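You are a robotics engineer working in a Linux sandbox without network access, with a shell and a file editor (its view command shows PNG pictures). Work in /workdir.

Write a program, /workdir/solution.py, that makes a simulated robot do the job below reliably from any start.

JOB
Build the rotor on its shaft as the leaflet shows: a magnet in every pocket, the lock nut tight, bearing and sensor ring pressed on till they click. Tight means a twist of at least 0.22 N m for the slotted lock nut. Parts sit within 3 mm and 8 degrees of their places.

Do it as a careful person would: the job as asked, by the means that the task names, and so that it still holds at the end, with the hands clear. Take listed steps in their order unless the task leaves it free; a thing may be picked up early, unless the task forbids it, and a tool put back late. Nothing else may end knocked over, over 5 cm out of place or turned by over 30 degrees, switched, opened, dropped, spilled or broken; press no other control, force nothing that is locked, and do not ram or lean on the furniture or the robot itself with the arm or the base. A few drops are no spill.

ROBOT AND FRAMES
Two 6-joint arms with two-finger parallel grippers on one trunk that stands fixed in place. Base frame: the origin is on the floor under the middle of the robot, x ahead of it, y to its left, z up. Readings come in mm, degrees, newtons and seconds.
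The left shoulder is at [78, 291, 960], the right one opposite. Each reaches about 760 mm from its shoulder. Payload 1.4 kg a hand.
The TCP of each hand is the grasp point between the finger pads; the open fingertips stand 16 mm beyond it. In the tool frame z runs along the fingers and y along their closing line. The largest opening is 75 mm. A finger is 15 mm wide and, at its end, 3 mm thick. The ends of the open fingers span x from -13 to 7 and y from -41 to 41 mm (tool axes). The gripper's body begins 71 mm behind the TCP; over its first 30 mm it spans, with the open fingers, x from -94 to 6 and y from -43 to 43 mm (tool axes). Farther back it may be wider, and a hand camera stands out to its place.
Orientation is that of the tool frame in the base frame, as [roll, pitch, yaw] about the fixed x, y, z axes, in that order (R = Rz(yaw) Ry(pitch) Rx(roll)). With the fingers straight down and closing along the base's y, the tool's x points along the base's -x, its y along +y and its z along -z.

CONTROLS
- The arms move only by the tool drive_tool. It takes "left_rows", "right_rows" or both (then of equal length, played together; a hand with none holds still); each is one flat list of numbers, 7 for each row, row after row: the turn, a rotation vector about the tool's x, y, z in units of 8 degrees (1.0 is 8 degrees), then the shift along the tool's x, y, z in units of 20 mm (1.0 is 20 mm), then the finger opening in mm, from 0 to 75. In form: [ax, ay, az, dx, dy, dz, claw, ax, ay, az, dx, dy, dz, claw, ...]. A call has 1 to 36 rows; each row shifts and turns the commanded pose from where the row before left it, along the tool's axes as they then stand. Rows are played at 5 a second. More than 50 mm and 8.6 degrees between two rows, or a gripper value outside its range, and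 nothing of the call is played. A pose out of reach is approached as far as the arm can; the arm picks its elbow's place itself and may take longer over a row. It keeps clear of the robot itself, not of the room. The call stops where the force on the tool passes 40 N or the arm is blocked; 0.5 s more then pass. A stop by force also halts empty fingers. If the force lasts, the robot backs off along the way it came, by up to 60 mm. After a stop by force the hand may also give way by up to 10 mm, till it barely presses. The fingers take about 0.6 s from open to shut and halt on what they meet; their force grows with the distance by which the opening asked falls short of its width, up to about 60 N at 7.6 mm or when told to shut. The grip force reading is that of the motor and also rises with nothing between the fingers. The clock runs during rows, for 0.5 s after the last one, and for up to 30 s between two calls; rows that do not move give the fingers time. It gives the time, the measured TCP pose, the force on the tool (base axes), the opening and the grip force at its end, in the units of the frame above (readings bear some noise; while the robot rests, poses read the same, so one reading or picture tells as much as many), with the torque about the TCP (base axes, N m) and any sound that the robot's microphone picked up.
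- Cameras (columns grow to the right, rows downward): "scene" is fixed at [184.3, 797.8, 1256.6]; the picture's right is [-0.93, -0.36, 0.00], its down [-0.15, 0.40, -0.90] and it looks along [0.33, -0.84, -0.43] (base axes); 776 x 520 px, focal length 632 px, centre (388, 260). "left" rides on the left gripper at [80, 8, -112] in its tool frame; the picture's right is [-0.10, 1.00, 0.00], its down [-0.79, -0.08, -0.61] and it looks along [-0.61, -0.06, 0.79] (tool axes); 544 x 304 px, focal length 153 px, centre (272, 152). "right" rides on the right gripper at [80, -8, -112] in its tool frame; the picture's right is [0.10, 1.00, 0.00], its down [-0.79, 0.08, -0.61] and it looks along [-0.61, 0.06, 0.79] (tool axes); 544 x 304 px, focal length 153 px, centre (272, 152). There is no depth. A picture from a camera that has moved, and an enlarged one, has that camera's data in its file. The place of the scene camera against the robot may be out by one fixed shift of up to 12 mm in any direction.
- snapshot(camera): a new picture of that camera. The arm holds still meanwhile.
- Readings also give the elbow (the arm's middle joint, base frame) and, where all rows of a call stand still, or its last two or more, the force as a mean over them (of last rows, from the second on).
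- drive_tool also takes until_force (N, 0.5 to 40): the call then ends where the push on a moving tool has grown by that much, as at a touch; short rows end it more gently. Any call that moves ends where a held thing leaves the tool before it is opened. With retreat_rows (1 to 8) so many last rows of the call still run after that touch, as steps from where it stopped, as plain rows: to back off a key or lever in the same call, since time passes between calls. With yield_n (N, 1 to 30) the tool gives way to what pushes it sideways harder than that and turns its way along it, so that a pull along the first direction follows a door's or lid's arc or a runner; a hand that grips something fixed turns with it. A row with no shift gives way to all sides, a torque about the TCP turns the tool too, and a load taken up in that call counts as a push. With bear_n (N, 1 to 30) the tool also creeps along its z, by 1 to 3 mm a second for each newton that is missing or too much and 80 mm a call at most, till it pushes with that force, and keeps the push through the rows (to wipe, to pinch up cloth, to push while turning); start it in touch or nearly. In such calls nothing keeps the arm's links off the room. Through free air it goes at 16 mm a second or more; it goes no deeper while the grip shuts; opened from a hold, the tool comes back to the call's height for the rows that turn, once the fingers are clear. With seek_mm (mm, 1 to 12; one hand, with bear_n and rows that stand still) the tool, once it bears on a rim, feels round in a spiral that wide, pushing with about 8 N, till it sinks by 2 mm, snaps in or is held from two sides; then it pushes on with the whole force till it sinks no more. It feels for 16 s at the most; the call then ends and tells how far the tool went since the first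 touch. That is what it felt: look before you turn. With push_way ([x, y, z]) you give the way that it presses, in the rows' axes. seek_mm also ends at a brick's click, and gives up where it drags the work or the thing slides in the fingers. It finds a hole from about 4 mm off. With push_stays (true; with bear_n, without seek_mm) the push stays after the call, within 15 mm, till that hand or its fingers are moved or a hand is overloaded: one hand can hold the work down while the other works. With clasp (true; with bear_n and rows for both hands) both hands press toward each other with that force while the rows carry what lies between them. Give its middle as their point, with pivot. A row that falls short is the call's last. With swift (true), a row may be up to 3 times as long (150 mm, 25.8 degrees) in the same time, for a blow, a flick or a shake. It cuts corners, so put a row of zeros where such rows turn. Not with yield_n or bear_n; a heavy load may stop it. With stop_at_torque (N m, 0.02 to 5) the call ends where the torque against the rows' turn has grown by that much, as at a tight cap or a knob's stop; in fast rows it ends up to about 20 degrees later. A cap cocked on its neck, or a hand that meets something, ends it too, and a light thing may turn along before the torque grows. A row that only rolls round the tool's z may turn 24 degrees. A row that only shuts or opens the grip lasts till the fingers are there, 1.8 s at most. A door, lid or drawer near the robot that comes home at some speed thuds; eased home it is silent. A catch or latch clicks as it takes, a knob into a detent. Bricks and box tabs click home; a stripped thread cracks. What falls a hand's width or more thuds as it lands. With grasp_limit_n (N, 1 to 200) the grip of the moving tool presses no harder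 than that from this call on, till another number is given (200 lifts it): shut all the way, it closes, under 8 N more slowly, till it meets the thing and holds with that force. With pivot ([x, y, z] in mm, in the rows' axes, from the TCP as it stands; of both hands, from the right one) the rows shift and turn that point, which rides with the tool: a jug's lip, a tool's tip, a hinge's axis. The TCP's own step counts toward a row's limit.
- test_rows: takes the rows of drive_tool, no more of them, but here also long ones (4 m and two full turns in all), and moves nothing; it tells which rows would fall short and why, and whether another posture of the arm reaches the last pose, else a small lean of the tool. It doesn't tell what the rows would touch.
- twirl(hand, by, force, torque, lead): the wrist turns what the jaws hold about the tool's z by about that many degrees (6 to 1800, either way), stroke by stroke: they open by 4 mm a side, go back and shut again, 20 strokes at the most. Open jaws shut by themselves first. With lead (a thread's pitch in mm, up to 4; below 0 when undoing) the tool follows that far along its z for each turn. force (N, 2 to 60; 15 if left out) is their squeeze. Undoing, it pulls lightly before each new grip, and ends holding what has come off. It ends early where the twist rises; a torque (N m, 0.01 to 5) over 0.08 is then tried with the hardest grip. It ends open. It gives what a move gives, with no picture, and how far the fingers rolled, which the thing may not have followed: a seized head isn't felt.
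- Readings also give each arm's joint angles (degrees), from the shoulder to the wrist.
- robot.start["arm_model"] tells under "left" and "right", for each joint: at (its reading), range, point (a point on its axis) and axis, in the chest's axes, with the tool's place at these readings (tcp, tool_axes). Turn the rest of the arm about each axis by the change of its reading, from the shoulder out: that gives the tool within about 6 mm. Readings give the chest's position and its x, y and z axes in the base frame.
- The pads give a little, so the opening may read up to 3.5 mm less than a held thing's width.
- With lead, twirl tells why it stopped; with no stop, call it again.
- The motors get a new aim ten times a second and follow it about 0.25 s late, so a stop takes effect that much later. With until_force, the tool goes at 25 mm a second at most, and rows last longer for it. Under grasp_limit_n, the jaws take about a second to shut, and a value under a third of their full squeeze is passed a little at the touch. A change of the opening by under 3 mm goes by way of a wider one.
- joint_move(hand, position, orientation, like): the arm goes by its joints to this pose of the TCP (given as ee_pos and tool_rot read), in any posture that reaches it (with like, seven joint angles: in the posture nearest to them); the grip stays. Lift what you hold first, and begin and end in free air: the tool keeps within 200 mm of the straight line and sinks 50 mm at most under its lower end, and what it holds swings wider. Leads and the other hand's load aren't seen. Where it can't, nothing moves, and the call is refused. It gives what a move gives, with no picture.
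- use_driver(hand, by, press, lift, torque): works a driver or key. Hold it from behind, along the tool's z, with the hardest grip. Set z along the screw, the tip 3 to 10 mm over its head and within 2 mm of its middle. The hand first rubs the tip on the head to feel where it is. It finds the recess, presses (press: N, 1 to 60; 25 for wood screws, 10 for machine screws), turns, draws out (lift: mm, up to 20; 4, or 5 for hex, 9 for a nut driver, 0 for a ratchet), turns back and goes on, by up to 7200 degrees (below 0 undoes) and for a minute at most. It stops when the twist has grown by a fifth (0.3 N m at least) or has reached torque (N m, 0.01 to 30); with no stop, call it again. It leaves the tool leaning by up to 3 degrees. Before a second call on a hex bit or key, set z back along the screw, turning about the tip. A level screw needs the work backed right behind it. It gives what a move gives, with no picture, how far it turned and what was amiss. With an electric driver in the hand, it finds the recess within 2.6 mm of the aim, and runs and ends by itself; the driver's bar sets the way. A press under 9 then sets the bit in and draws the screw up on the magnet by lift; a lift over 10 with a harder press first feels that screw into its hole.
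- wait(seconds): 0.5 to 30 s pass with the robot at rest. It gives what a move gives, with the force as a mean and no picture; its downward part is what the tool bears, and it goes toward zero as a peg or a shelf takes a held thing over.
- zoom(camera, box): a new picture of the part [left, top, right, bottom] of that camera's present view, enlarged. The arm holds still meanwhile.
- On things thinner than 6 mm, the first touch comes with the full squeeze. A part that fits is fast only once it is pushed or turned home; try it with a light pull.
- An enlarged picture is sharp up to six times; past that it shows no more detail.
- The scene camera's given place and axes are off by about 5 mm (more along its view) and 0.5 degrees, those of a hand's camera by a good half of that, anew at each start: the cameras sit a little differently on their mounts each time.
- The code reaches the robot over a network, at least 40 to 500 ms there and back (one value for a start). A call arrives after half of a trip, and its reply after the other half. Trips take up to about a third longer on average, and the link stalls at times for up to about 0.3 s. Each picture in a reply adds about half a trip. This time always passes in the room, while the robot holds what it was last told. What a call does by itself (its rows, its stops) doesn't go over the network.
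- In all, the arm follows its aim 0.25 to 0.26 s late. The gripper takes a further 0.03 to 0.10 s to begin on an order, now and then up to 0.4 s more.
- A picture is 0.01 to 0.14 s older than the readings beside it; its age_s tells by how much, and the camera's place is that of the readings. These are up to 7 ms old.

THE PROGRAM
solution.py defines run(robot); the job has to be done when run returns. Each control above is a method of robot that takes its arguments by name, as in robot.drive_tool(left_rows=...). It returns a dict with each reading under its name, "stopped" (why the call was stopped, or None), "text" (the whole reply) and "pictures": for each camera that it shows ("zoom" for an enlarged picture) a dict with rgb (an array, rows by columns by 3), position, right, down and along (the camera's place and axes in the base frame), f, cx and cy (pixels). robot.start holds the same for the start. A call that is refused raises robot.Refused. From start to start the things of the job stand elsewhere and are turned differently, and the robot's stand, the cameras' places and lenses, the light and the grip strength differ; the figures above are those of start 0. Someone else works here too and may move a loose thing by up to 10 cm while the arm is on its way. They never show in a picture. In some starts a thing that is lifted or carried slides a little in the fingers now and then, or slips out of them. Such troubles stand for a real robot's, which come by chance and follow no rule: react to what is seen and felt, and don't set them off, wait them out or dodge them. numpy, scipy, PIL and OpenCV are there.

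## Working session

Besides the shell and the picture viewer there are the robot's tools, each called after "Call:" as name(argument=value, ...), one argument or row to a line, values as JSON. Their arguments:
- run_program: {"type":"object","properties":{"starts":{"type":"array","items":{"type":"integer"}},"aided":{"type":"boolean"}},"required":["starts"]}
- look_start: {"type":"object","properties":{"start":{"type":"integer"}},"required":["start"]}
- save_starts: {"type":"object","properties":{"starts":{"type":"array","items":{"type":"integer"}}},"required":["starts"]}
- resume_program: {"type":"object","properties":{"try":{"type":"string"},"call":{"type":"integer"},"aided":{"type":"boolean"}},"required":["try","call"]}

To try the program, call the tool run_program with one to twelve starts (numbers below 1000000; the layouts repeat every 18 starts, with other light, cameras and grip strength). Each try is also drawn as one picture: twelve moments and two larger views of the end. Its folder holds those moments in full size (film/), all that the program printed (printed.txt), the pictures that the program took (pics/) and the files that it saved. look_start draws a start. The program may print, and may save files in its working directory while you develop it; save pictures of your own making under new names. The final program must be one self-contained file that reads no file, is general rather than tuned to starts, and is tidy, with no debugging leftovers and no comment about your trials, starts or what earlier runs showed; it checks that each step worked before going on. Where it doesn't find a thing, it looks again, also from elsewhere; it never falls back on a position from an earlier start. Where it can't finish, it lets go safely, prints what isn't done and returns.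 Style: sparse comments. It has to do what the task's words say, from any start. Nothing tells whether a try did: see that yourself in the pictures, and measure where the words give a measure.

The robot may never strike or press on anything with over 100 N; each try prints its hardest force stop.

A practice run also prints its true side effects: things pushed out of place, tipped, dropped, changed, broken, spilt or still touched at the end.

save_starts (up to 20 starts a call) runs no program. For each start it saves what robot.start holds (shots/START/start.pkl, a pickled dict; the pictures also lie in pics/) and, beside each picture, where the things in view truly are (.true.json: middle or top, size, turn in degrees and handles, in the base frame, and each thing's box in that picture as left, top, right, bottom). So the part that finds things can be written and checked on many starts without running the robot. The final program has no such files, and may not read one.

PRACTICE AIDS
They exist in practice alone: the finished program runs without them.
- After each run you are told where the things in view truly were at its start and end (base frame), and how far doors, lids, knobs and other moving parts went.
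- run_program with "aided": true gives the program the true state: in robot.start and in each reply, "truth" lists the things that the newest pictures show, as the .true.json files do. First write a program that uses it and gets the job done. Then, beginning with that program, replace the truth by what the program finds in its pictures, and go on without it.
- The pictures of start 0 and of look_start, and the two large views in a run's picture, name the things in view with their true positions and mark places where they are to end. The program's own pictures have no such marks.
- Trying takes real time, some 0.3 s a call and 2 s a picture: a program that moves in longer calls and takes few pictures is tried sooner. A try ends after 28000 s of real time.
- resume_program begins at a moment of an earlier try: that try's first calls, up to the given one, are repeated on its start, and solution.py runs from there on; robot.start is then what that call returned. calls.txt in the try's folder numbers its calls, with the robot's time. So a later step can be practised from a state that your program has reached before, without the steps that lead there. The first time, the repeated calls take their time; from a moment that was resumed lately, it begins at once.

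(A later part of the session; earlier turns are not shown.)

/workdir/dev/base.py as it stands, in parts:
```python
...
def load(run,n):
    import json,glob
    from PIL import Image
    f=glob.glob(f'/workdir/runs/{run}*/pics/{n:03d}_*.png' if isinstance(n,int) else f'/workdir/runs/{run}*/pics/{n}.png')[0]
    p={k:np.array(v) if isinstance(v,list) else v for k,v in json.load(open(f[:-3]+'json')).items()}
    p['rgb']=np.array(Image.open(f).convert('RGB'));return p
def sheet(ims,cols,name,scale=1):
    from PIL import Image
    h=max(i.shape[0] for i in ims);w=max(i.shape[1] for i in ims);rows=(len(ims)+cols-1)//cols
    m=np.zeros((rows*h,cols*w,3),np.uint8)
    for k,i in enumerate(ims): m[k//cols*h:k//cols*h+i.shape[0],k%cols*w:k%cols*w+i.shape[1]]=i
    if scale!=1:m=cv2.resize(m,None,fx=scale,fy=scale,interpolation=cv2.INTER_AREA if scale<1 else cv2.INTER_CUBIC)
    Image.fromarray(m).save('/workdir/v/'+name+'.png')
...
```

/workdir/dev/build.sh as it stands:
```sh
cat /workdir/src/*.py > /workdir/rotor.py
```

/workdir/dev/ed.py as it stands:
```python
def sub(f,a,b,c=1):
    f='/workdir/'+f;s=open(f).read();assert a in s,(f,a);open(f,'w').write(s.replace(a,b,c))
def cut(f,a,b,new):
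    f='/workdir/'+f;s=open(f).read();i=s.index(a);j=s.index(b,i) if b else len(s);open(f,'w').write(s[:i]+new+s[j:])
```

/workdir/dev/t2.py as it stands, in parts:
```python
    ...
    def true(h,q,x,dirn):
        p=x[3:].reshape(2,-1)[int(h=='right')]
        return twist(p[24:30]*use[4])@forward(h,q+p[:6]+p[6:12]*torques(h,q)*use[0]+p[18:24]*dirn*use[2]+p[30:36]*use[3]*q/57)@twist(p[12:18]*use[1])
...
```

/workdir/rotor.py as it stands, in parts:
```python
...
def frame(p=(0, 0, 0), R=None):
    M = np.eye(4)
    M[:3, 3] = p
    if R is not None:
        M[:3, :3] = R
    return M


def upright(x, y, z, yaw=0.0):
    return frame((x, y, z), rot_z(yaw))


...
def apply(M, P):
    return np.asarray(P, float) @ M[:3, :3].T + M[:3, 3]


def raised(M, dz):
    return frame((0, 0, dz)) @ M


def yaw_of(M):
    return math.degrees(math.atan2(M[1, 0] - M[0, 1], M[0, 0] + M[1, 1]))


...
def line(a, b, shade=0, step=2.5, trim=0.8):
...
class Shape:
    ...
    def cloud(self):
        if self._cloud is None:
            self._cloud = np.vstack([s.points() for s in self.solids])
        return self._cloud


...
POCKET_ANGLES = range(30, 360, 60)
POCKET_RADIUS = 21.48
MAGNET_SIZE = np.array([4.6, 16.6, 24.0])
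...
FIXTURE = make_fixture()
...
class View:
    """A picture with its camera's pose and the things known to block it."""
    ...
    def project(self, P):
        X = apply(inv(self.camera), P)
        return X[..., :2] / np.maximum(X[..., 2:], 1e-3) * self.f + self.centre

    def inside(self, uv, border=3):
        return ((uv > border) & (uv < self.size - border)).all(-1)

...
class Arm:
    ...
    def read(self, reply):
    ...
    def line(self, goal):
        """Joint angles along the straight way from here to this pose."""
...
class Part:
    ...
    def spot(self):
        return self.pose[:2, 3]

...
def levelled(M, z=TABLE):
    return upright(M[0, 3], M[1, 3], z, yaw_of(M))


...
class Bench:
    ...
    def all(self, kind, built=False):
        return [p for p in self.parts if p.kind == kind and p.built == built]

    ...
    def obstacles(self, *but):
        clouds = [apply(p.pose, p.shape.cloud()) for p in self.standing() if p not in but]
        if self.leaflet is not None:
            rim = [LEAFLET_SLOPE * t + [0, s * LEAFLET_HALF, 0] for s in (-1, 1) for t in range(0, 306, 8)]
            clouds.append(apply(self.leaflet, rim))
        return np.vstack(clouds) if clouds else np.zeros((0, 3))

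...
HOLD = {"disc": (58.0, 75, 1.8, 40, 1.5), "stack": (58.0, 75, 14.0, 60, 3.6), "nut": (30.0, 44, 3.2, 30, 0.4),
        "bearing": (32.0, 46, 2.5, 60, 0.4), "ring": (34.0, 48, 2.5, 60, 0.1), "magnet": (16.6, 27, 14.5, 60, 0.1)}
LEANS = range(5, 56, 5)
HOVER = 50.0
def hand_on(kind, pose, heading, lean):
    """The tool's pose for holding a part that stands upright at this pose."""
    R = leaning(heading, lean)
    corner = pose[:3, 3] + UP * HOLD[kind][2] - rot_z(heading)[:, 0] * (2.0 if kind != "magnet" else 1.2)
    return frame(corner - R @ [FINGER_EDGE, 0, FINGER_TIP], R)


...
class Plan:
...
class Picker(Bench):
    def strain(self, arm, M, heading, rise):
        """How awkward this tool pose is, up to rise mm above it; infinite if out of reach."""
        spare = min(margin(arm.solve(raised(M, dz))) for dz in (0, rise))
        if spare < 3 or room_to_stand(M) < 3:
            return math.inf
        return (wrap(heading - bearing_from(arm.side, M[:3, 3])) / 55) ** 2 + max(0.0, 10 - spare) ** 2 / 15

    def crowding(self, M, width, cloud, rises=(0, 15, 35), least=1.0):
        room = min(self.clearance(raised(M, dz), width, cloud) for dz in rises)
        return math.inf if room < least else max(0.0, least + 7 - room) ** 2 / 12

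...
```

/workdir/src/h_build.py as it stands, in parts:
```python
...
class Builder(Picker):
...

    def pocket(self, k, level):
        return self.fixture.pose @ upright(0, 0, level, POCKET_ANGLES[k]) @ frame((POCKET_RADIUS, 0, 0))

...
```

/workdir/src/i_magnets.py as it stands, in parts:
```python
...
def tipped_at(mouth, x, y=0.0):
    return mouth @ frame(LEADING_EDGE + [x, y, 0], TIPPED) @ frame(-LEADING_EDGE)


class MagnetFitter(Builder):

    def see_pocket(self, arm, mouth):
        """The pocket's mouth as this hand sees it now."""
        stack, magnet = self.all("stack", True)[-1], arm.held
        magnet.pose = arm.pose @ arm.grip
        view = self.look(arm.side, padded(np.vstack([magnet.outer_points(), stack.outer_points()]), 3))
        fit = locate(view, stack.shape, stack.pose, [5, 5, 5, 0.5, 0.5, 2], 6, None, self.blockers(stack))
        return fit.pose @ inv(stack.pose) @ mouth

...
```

```bash
cd /workdir; cat dev/t4.py | head -40; python3 -c "
import pickle
L=pickle.load(open('dev/lay0.pkl','rb'));print(type(L));print(L[0] if not isinstance(L,dict) else list(L.items())[0])"; ls shots/3 shots/3/pics; python3 -c "
import json,glob
print(open(glob.glob('shots/3/pics/*scene*.true.json')[0]).read()[:700])"
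```

```text
from t1 import *
import json
ims=[];lay={}
for s in range(18):
    d=pickle.load(open(f'/workdir/shots/{s}/start.pkl','rb'));v=View(d['pictures']['scene']);t0=time.time()
    tn=tint_map(v);L,sc=find_leaflet([(v,tn)])
    im=v.rgb.astype('uint8').copy()
    c=v.project(apply(L,[LEAFLET_SLOPE*t+[0,k*211,0] for t,k in((0,-1),(0,1),(305,1),(305,-1))]));cv2.polylines(im,[c.astype(int)],True,(255,0,0),1)
    found={'leaflet':L}
    for kind in LOOKS:
        for i,p in enumerate(candidates(v,tn,kind)):
            S=SHAPES.get(kind,FIXTURE)
            if Leaflet().hides(apply(inv(L),v.camera[:3,3]),apply(inv(L),[[*p,750]]),0)[0]: continue
            f=locate(v,S,upright(*p,740),[20,20,2,.5,.5,10],12,turns(S.symmetry,6),keep=6)
            u=v.project([*p,750]).astype(int)
            if f.score>.55: found.setdefault(kind,[]).append((f.score,f.pose))
            cv2.putText(im,f'{kind[0]}{int(f.score*10)}',(u[0]+12,u[1]+(14 if kind=='bearing' else 0)),0,.55,(255,255,0) if f.score>.55 else (255,0,0),2)
    ims.append(im);lay[s]=found
    print(s,round(sc,2),L[:2,3],round(yaw_of(L)),{k:len(x) for k,x in found.items() if k!='leaflet'},round(time.time()-t0,1))
pickle.dump(lay,open('/workdir/dev/lay0.pkl','wb'))
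base.sheet(ims[:9],3,'a',.7);base.sheet(ims[9:],3,'b',.7)
<class 'dict'>
(0, {'leaflet': array([[ 9.99048222e-01, -4.36193874e-02,  0.00000000e+00,
         6.46000000e+02],
       [ 4.36193874e-02,  9.99048222e-01,  0.00000000e+00,
         2.01000000e+02],
       [ 0.00000000e+00,  0.00000000e+00,  1.00000000e+00,
         7.40000000e+02],
       [ 0.00000000e+00,  0.00000000e+00,  0.00000000e+00,
         1.00000000e+00]]), 'fixture': [(0.8130879178839919, array([[ 9.99954759e-01,  9.48471410e-03, -7.21101642e-04,
         4.76279281e+02],
       [-9.48667723e-03,  9.99951165e-01, -2.76954851e-03,
         1.05996848e+02],
       [ 6.94798051e-04,  2.77626407e-03,  9.99995905e-01,
         7.31590370e+02],
       [ 0.00000000e+00,  0.00000000e+00,  0.00000000e+00,
         1.00000000e+00]]))], 'tray': [(0.960722377608575, array([[ 9.52547478e-01,  3.04348519e-01, -5.02803003e-03,
         3.18181516e+02],
       [-3.04390049e-01,  9.52418305e-01, -1.56865994e-02,
         2.39963950e+02],
       [ 1.45945549e-05,  1.64727130e-02,  9.99864316e-01,
         7.35528384e+02],
       [ 0.00000000e+00,  0.00000000e+00,  0.00000000e+00,
         1.00000000e+00]])), (0.9722489565178736, array([[ 9.93118596e-01, -1.17110805e-01,  7.16325340e-04,
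         4.33718096e+02],
       [ 1.17109174e-01,  9.93018205e-01, -1.41522393e-02,
        -5.60096412e+01],
       [ 9.46056024e-04,  1.41387403e-02,  9.99899595e-01,
         7.36626678e+02],
       [ 0.00000000e+00,  0.00000000e+00,  0.00000000e+00,
         1.00000000e+00]]))], 'disc': [(0.9066997032475036, array([[-1.02803251e-01,  9.94701527e-01,  6.02664911e-04,
         5.81605679e+02],
       [-9.94659302e-01, -1.02793254e-01, -9.29623610e-03,
         9.80637912e+01],
       [-9.18503036e-03, -1.55512955e-03,  9.99956607e-01,
         7.33691251e+02],
       [ 0.00000000e+00,  0.00000000e+00,  0.00000000e+00,
         1.00000000e+00]])), (0.865766199078829, array([[-8.19719818e-02,  9.96634239e-01, -8.88139293e-04,
         2.95089657e+02],
       [-9.96468222e-01, -8.19745462e-02, -1.82004740e-02,
        -1.46783647e+02],
       [-1.82120204e-02, -6.06926343e-04,  9.99833963e-01,
         7.31753080e+02],
       [ 0.00000000e+00,  0.00000000e+00,  0.00000000e+00,
         1.00000000e+00]]))], 'stack': [(0.9131376712444373, array([[ 1.21599352e-01, -9.92576100e-01,  2.50684157e-03,
         5.09288569e+02],
       [ 9.92526842e-01,  1.21566585e-01, -1.05846280e-02,
         2.97762637e+02],
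       [ 1.02013006e-02,  3.77519144e-03,  9.99940839e-01,
         7.33409520e+02],
       [ 0.00000000e+00,  0.00000000e+00,  0.00000000e+00,
         1.00000000e+00]])), (0.8140836153971408, array([[ 8.41421791e-01,  5.40347024e-01,  5.87061545e-03,
         4.18692560e+02],
       [-5.40225897e-01,  8.41392405e-01, -1.46560731e-02,
        -2.09380527e+02],
       [-1.28588567e-02,  9.16048076e-03,  9.99875360e-01,
         7.33960209e+02],
       [ 0.00000000e+00,  0.00000000e+00,  0.00000000e+00,
         1.00000000e+00]]))], 'ring': [(0.8736877391727034, array([[ 9.99993489e-01,  4.35572568e-05,  3.60832921e-03,
         3.36276552e+02],
       [ 4.97378326e-05,  9.99665797e-01, -2.58513576e-02,
        -2.80834669e+02],
       [-3.60824931e-03,  2.58513687e-02,  9.99659286e-01,
         7.34086732e+02],
       [ 0.00000000e+00,  0.00000000e+00,  0.00000000e+00,
         1.00000000e+00]]))], 'nut': [(0.6138605094114341, array([[ 9.53147975e-01, -3.02432536e-01,  6.59531389e-03,
         5.74885144e+02],
       [ 3.02476502e-01,  9.53129714e-01, -7.19126010e-03,
         1.78438131e+02],
       [-4.11131861e-03,  8.84926248e-03,  9.99952393e-01,
         7.36390693e+02],
       [ 0.00000000e+00,  0.00000000e+00,  0.00000000e+00,
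         1.00000000e+00]]))], 'bearing': [(0.8739879969398935, array([[ 9.99999755e-01, -7.36684168e-07,  7.00431731e-04,
         5.77730593e+02],
       [-1.30955143e-07,  9.99999233e-01,  1.23871989e-03,
         1.73126268e+02],
       [-7.00432107e-04, -1.23871967e-03,  9.99998987e-01,
         7.35549543e+02],
       [ 0.00000000e+00,  0.00000000e+00,  0.00000000e+00,
         1.00000000e+00]]))]})
shots/3:
pics
start.pkl

shots/3/pics:
000_left.json
000_left.png
000_left.true.json
000_right.json
000_right.png
000_right.true.json
000_scene.json
000_scene.png
000_scene.true.json
{"time_s": 0.0, "things": [{"name": "balance disc", "centre": [495.0, 206.0, 744.0], "size": [58.0, 58.0, 8.0], "yaw": -170.0, "tilt": 0, "foot_top_z": [740.0, 748.0], "box": [360, 156, 390, 185]}, {"name": "lamination stack", "centre": [411.0, 492.0, 753.0], "size": [58.0, 58.0, 26.0], "yaw": 11.0, "tilt": 0, "foot_top_z": [740.0, 766.0]}, {"name": "magnet blank", "centre": [293.0, 264.0, 756.0], "size": [5.0, 17.0, 24.0], "yaw": 37.0, "tilt": 0, "foot_top_z": [744.0, 768.0], "box": [265, 207, 276, 215]}, {"name": "magnet blank", "centre": [322.0, 226.0, 756.0], "size": [5.0, 17.0, 24.0], "yaw": 37.0, "tilt": 0, "foot_top_z": [744.0, 768.0], "box": [290, 212, 301, 220]}, {"name": "magnet bl
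```

```bash
cd /workdir; cat > dev/lay.py <<'E'
import sys;sys.path.insert(0,'/workdir');sys.path.insert(0,'/workdir/dev')
import json,glob,pickle,numpy as np
from rotor import *
L0=pickle.load(open('/workdir/dev/lay0.pkl','rb'))
def things(s):
    T={}
    for f in glob.glob(f'/workdir/shots/{s}/pics/*.true.json'):
        for t in json.load(open(f))['things']: T[t['name'],tuple(t['centre'])]=t
    return list(T.values())
if __name__=='__main__':
  for s in range(18):
    T=things(s);o=[]
    for t in T:
        if 'magnet' not in t['name']: o.append('%s(%d,%d,%d)'%(t['name'].split()[-1][:5],*t['centre'][:2],t['yaw']))
    f=L0[s].get('fixture');print(s,sum('magnet' in t['name'] for t in T),'F',f and f[0][1][:2,3].round(),' '.join(sorted(o)),'|',' '.join('%s(%d,%d)'%(k[:2],*max(L0[s][k],key=lambda x:x[0])[1][:2,3]) for k in('nut','bearing','ring') if k in L0[s]))
E
python3 dev/lay.py
```

```text
0 12 F [476. 106.] disc(301,-160,87) disc(587,90,-92) stack(427,-228,-92) stack(512,292,83) | nu(574,178) be(577,173) ri(336,-280)
1 12 F [476.  -8.] disc(328,-216,120) disc(519,290,81) stack(491,-112,-104) stack(505,190,72) | nu(575,-326) be(411,271) ri(469,-471)
2 10 F [538. 103.] beari(325,252,-152) disc(505,477,-70) disc(580,-76,-178) nut(748,-154,20) stack(392,134,71) stack(545,281,-167) | nu(760,-151) be(332,255) ri(341,-195)
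3 12 F [481. 107.] disc(360,43,133) disc(495,206,-170) stack(411,492,11) stack(469,-241,-106) | nu(547,-113) ri(465,-319)
4 12 F [525.  41.] disc(412,336,146) disc(524,-189,-140) stack(439,84,82) stack(585,122,75) | nu(697,421) be(699,418) ri(663,-120)
5 12 F [566. -91.] disc(591,152,30) disc(638,-260,25) stack(378,-175,26) stack(686,-100,-161) | nu(665,-398) be(442,-98) ri(534,-454)
6 12 F [531.   4.] disc(415,123,3) disc(694,-216,151) stack(551,-302,36) stack(612,-23,-99) | nu(670,-358) be(406,320) ri(362,-186)
7 12 F [519. -58.] disc(368,-418,124) disc(622,77,114) stack(420,-60,3) stack(614,-259,155) | nu(583,-384) be(448,246) ri(611,-474)
8 12 F None disc(463,-458,-33) disc(622,121,-147) stack(294,-123,156) stack(384,18,-105) | nu(585,-49) be(597,308) ri(601,50)
9 12 F [480.  63.] disc(534,-140,71) disc(552,304,51) stack(365,-14,68) stack(579,54,-74) | nu(552,-282) be(535,167) ri(433,-301)
10 12 F [521. -61.] disc(472,287,-76) disc(696,-442,-166) stack(562,216,18) stack(629,-313,39) | nu(457,-192) be(361,214)
11 12 F [474. 117.] disc(393,431,40) disc(499,-308,35) stack(385,83,-45) stack(518,-38,-32) | nu(272,-62) be(314,399) ri(360,-205)
12 12 F [579. 107.] disc(474,54,91) disc(690,-263,-5) stack(590,185,59) stack(698,353,-28) | nu(512,-226) be(395,147)
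13 12 F [530.  12.] disc(357,338,77) disc(533,-396,-6) stack(394,-30,-39) stack(664,131,20) | nu(378,-207) be(565,80) ri(586,-216)
14 12 F [519. 145.] disc(403,111,147) disc(590,1,123) stack(335,275,90) stack(458,556,75) | nu(691,388) be(688,388) ri(686,-240)
15 12 F [479.  -8.] disc(489,-92,-41) disc(524,172,-15) stack(331,-61,-15) stack(366,22,175) | nu(291,-142) ri(535,-410)
16 12 F [531.   6.] disc(358,327,38) disc(613,19,-117) stack(366,23,127) stack(672,-422,-87) | nu(561,-201)
17 12 F [542. -52.] disc(655,238,129) disc(665,-131,-101) stack(405,-73,12) stack(640,-2,64) | nu(339,-259) be(611,379) ri(679,-376)
```

```bash
cd /workdir; python3 - <<'E'
import sys;sys.path.insert(0,'dev')
from ed import *
cut('src/h_build.py','    def pocket(self',None,'\n')
sub('src/i_magnets.py','''    def see_pocket(''','''    def mouths(self, k, stack):
        """The mouth of a pocket, with its x along either of the two headings that a hand can have there."""
        mouth = stack.pose @ upright(0, 0, stack.shape.height, POCKET_ANGLES[k]) @ frame((POCKET_RADIUS, 0, 0))
        return mouth, mouth @ upright(0, 0, 0, 180)

    def magnet_ways(self, poses, cloud, width, rise, least):
        """For each arm and lean, the cost and the pose of the cheapest of these magnet poses."""
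        best = {}
        for arm, lean, pose in itertools.product(self.arms.values(), LEANS, poses):
            M = pose @ hand_on("magnet", np.eye(4), 0, lean)
            cost = self.strain(arm, M, yaw_of(pose), rise)
            if cost < math.inf:
                cost += self.crowding(M, width, cloud, (0, 12), least)
            if cost < best.get((arm, lean), (math.inf,))[0]:
                best[arm, lean] = cost, pose
        return best

    def ways_out(self, magnet):
        poses = magnet.pose, magnet.pose @ upright(0, 0, 0, 180)
        return self.magnet_ways(poses, self.obstacles(magnet), HOLD["magnet"][1], HOVER, 1)

    def ways_in(self, k, stack):
        poses = [tipped_at(raised(mouth, -6), -0.5) for mouth in self.mouths(k, stack)]
        return self.magnet_ways(poses, apply(self.fixture.pose, FIXTURE.cloud()), MAGNET_SIZE[1], 30, -0.6)

    @staticmethod
    def plan_magnet(ways_out, ways_in):
        plans = []
        for arm, lean in ways_out.keys() & ways_in.keys():
            (pick, start), (put, goal) = ways_out[arm, lean], ways_in[arm, lean]
            plans.append(Plan(pick + 2 * put + ((lean - 26) / 12) ** 2, arm, lean, yaw_of(start), goal))
        return min(plans, key=lambda p: p.cost, default=None)

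    def see_pocket(''')
E
sh dev/build.sh
cat >> dev/lay.py <<'E'
class FakeRobot:
    def __init__(s): s.start=pickle.load(open('/workdir/shots/0/start.pkl','rb'))
def bench(s,turn=0,cls=None):
    b=(cls or MagnetFitter)(FakeRobot());T=things(s);f=L0[s].get('fixture')
    F=levelled(f[0][1]) if f else upright(480,-110,740,20)
    b.fixture=Part('fixture',F@upright(0,0,0,turn));b.parts=[b.fixture];b.leaflet=L0[s]['leaflet']
    for t in T:
        k=t['name'].split()[-1];k={'blank':'magnet'}.get(k,k)
        if k in('disc','stack','magnet'): b.parts.append(Part(k,upright(*t['centre'][:2],744 if k=='magnet' else 740,t['yaw'])))
    for sc,M in L0[s].get('tray',[]):
        if sc>.8:b.parts.append(Part('tray',levelled(M)))
    for k in('nut','bearing','ring'):
        if k in L0[s]:
            p=Part(k,levelled(max(L0[s][k],key=lambda x:x[0])[1]))
            if all(norm(p.spot-o.spot)>35 for o in b.parts): b.parts.append(p)
    return b
E
cat > dev/f1.py <<'E'
from lay import *
import time
for s in range(18):
  for turn in (0,90):
    b=bench(s,turn);t0=time.time()
    b.parts=[p for p in b.parts if p.kind not in('disc','stack')]
    M=b.all('magnet');outs=[b.ways_out(m) for m in M];ins=[]
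    for lev in (58.5,84.5):
        st=Part('stack',b.fixture.pose@frame((0,0,lev)));ins+=[b.ways_in(k,st) for k in range(6)]
    P=[[b.plan_magnet(o,i) for i in ins] for o in outs];C=np.array([[p.cost if p else 99 for p in r] for r in P])
    i,j=linear_sum_assignment(C.T)
    rng=lambda w:'/'.join(a[0]+('%d-%d'%(min(l),max(l))) for a in('left','right') for l in [[k[1] for k in w if k[0].side==a]] if l) or '--'
    print(s,'F',b.fixture.spot.round(),round(yaw_of(b.fixture.pose))%60,'bad',int((C.T[i,j]>98).sum()),'max %.0f'%max(c for c in C.T[i,j] if c<98),'in1',' '.join(rng(w) for w in ins[:6]))
    if turn and (C.T[i,j]>98).any(): print('     out',' '.join(rng(w) for w in outs))
E
cd dev; time python3 f1.py
```

```text
0 F [476. 106.] 59 bad 0 max 11 in1 l10-55/r45-55 l5-55/r50-50 l10-55 l5-55/r35-55 l5-50/r40-55 l15-55
0 F [476. 106.] 29 bad 0 max 8 in1 l5-55 l25-55/r40-55 l5-55/r35-55 l15-55 l15-50/r50-50 l5-55/r45-55
1 F [476.  -8.] 0 bad 0 max 6 in1 l5-55/r25-55 l25-55/r30-50 l20-55/r5-55 l5-55/r20-55 l30-50/r25-55 l30-55/r5-55
1 F [476.  -8.] 30 bad 0 max 10 in1 l20-55/r40-45 l25-55/r25-55 r20-55 l30-55 l30-50/r25-50 r25-55
2 F [538. 103.] 0 bad 0 max 6 in1 l30-55/r55-55 l5-55 l20-55 l20-55/r45-55 l35-50 l30-55
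2 F [538. 103.] 30 bad 0 max 6 in1 l20-55 l25-55/r50-55 r45-55 l30-55 l30-50 r55-55
3 F [481. 107.] 1 bad 0 max 8 in1 l10-55/r45-55 l5-55/r50-50 l10-55 l5-55/r35-55 l10-50/r45-55 l15-55
3 F [481. 107.] 31 bad 0 max 7 in1 l5-55 l25-55/r40-55 l5-55/r35-55 l15-55 l15-50/r50-50 l5-55/r45-55
4 F [525.  41.] 0 bad 0 max 8 in1 l40-55/r40-55 l5-55/r50-50 l25-55 l5-55/r35-55 l40-50/r45-55 l30-55
4 F [525.  41.] 30 bad 0 max 9 in1 l25-55 l25-55/r35-55 r35-55 l35-55 l35-50/r45-50 r45-55
5 F [566. -91.] 0 bad 4 max 9 in1 r35-55 r50-50 l45-55/r35-55 r25-55 r45-55 l55-55/r40-55
5 F [566. -91.] 30 bad 4 max 6 in1 l50-55 l55-55/r25-55 r30-55 -- r35-50 r40-55
     out l5-50 l5-50 l5-50 l5-50 l5-50 l5-50 r5-50 r5-50 r5-50 r5-50 r5-50 r5-50
6 F [531.   4.] 0 bad 0 max 7 in1 l50-55/r40-55 l40-55/r50-50 l30-55/r45-55 l45-55/r30-55 l45-50/r40-55 l35-55/r55-55
6 F [531.   4.] 30 bad 0 max 8 in1 l30-55 l30-55/r30-55 r30-55 l40-55 l40-50/r40-50 r40-55
7 F [519. -58.] 0 bad 0 max 8 in1 r30-55 l45-55/r35-50 l35-55/r5-55 r20-55 r5-55 l45-55/r30-55
7 F [519. -58.] 30 bad 0 max 9 in1 l35-55 l40-55/r25-55 r20-55 l45-55 l45-50/r30-50 r30-55
8 F [ 480. -110.] 20 bad 0 max 7 in1 r15-55 l35-55/r5-50 l40-55/r5-55 r5-55 l45-50/r5-55 l45-55/r15-55
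8 F [ 480. -110.] 50 bad 0 max 7 in1 l35-55/r5-55 r25-55 r5-55 l45-55/r5-55 r15-50 l50-55/r10-55
9 F [480.  63.] 0 bad 0 max 7 in1 l20-55/r35-55 l5-55/r45-50 l10-55 l5-55/r30-55 l15-50/r35-55 l20-55
9 F [480.  63.] 30 bad 0 max 7 in1 l10-55 l25-55/r30-55 l5-45/r30-55 l20-55 l20-50/r40-50 l5-50/r40-55
10 F [521. -61.] 0 bad 0 max 8 in1 r30-55 l45-55/r35-50 l35-55/r5-55 r20-55 r5-55 l45-55/r30-55
10 F [521. -61.] 30 bad 0 max 8 in1 l35-55 l40-55/r25-55 r20-55 l45-55 l50-50/r30-50 r30-55
11 F [474. 117.] 0 bad 0 max 8 in1 l10-55/r45-55 l5-55/r50-50 l5-55 l5-55/r35-55 l5-50/r45-55 l15-55
11 F [474. 117.] 30 bad 0 max 7 in1 l5-55 l25-55/r45-55 l5-55/r35-55 l15-55 l15-50/r50-50 l5-55/r45-55
12 F [579. 107.] 0 bad 4 max 10 in1 l45-55 l55-55 l30-55 l35-55/r50-55 -- l35-55
12 F [579. 107.] 30 bad 4 max 8 in1 l30-55 l30-55 r55-55 l40-55 l35-50 --
     out l5-50 l5-50 l5-50 l5-50 l5-50 l5-50 l20-50/r15-50 l25-50/r5-50 l30-50/r5-50 l30-50/r25-50 l35-50/r15-50 l40-50/r5-50
13 F [530.  12.] 0 bad 0 max 7 in1 l50-55/r40-55 l40-55/r50-50 l25-55/r50-55 l40-55/r30-55 l45-50/r45-55 l35-55/r55-55
13 F [530.  12.] 30 bad 0 max 8 in1 l30-55 l30-55/r35-55 r30-55 l40-55 l40-50/r40-50 r40-55
14 F [519. 145.] 0 bad 2 max 5 in1 l20-55/r55-55 l5-55 l10-55 l10-55/r45-55 l15-50 l20-55
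14 F [519. 145.] 30 bad 2 max 5 in1 l10-55 l25-55 l5-55/r45-55 l20-55 l20-50 l5-55/r55-55
     out l5-50 l5-50 l5-50 l5-50 l5-50 l5-50 l5-50/r5-50 r5-50 r5-50 l5-50/r5-50 r5-50 r5-50
15 F [479.  -8.] 1 bad 0 max 7 in1 l5-55/r30-55 l25-55/r30-50 l20-55/r5-55 l5-55/r20-55 l30-50/r25-55 l30-55/r5-55
15 F [479.  -8.] 31 bad 0 max 6 in1 l20-55 l25-55/r25-55 r20-55 l30-55 l30-50/r30-50 r30-55
16 F [531.   6.] 0 bad 0 max 7 in1 l50-55/r40-55 l40-55/r50-50 l30-55/r50-55 l45-55/r30-55 l45-50/r40-55 l35-55/r55-55
16 F [531.   6.] 30 bad 0 max 8 in1 l30-55 l30-55/r30-55 r30-55 l40-55 l40-50/r40-50 r40-55
17 F [542. -52.] 1 bad 1 max 10 in1 r35-55 l55-55/r45-50 l35-55/r35-55 r25-55 r40-55 l45-55/r40-55
17 F [542. -52.] 31 bad 0 max 11 in1 l40-55 l40-55/r25-55 r25-55 l50-55 l50-50/r35-50 r35-55
real	0m19.063s
user	0m19.175s
sys	0m0.056s
```

```bash
cd /workdir; python3 - <<'E'
import sys;sys.path.insert(0,'dev')
from lay import *
import cv2,base
ims=[]
for s in (0,1,5,7):
    d=pickle.load(open(f'shots/{s}/start.pkl','rb'));v=View(d['pictures']['scene'])
    for side in('left','right'):
        M=frame(d[side+'_ee_pos'],Rotation.from_euler('xyz',d[side+'_tool_rot'],degrees=True).as_matrix());C=M@MOUNT[side]
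        c=v.project(C[:3,3])
        if not v.inside(c,45): continue
        im=cv2.resize(v.rgb.astype('uint8'),None,fx=5,fy=5,interpolation=cv2.INTER_CUBIC)
        im=(255*(im/255)**.6).astype('uint8')
        P=np.array(list(itertools.product((-12.5,12.5),(-12.5,12.5),(-25,0))));u=v.project(apply(C,P))*5
        for i in range(8):
            for j in range(i):
                if (P[i]!=P[j]).sum()==1: cv2.line(im,tuple(u[i].astype(int)),tuple(u[j].astype(int)),(255,0,0),1)
        x,y=(c*5).astype(int);ims.append(im[y-200:y+200,x-200:x+200])
base.sheet(ims[:6],3,'a')
E
```

```text
(no output)
```

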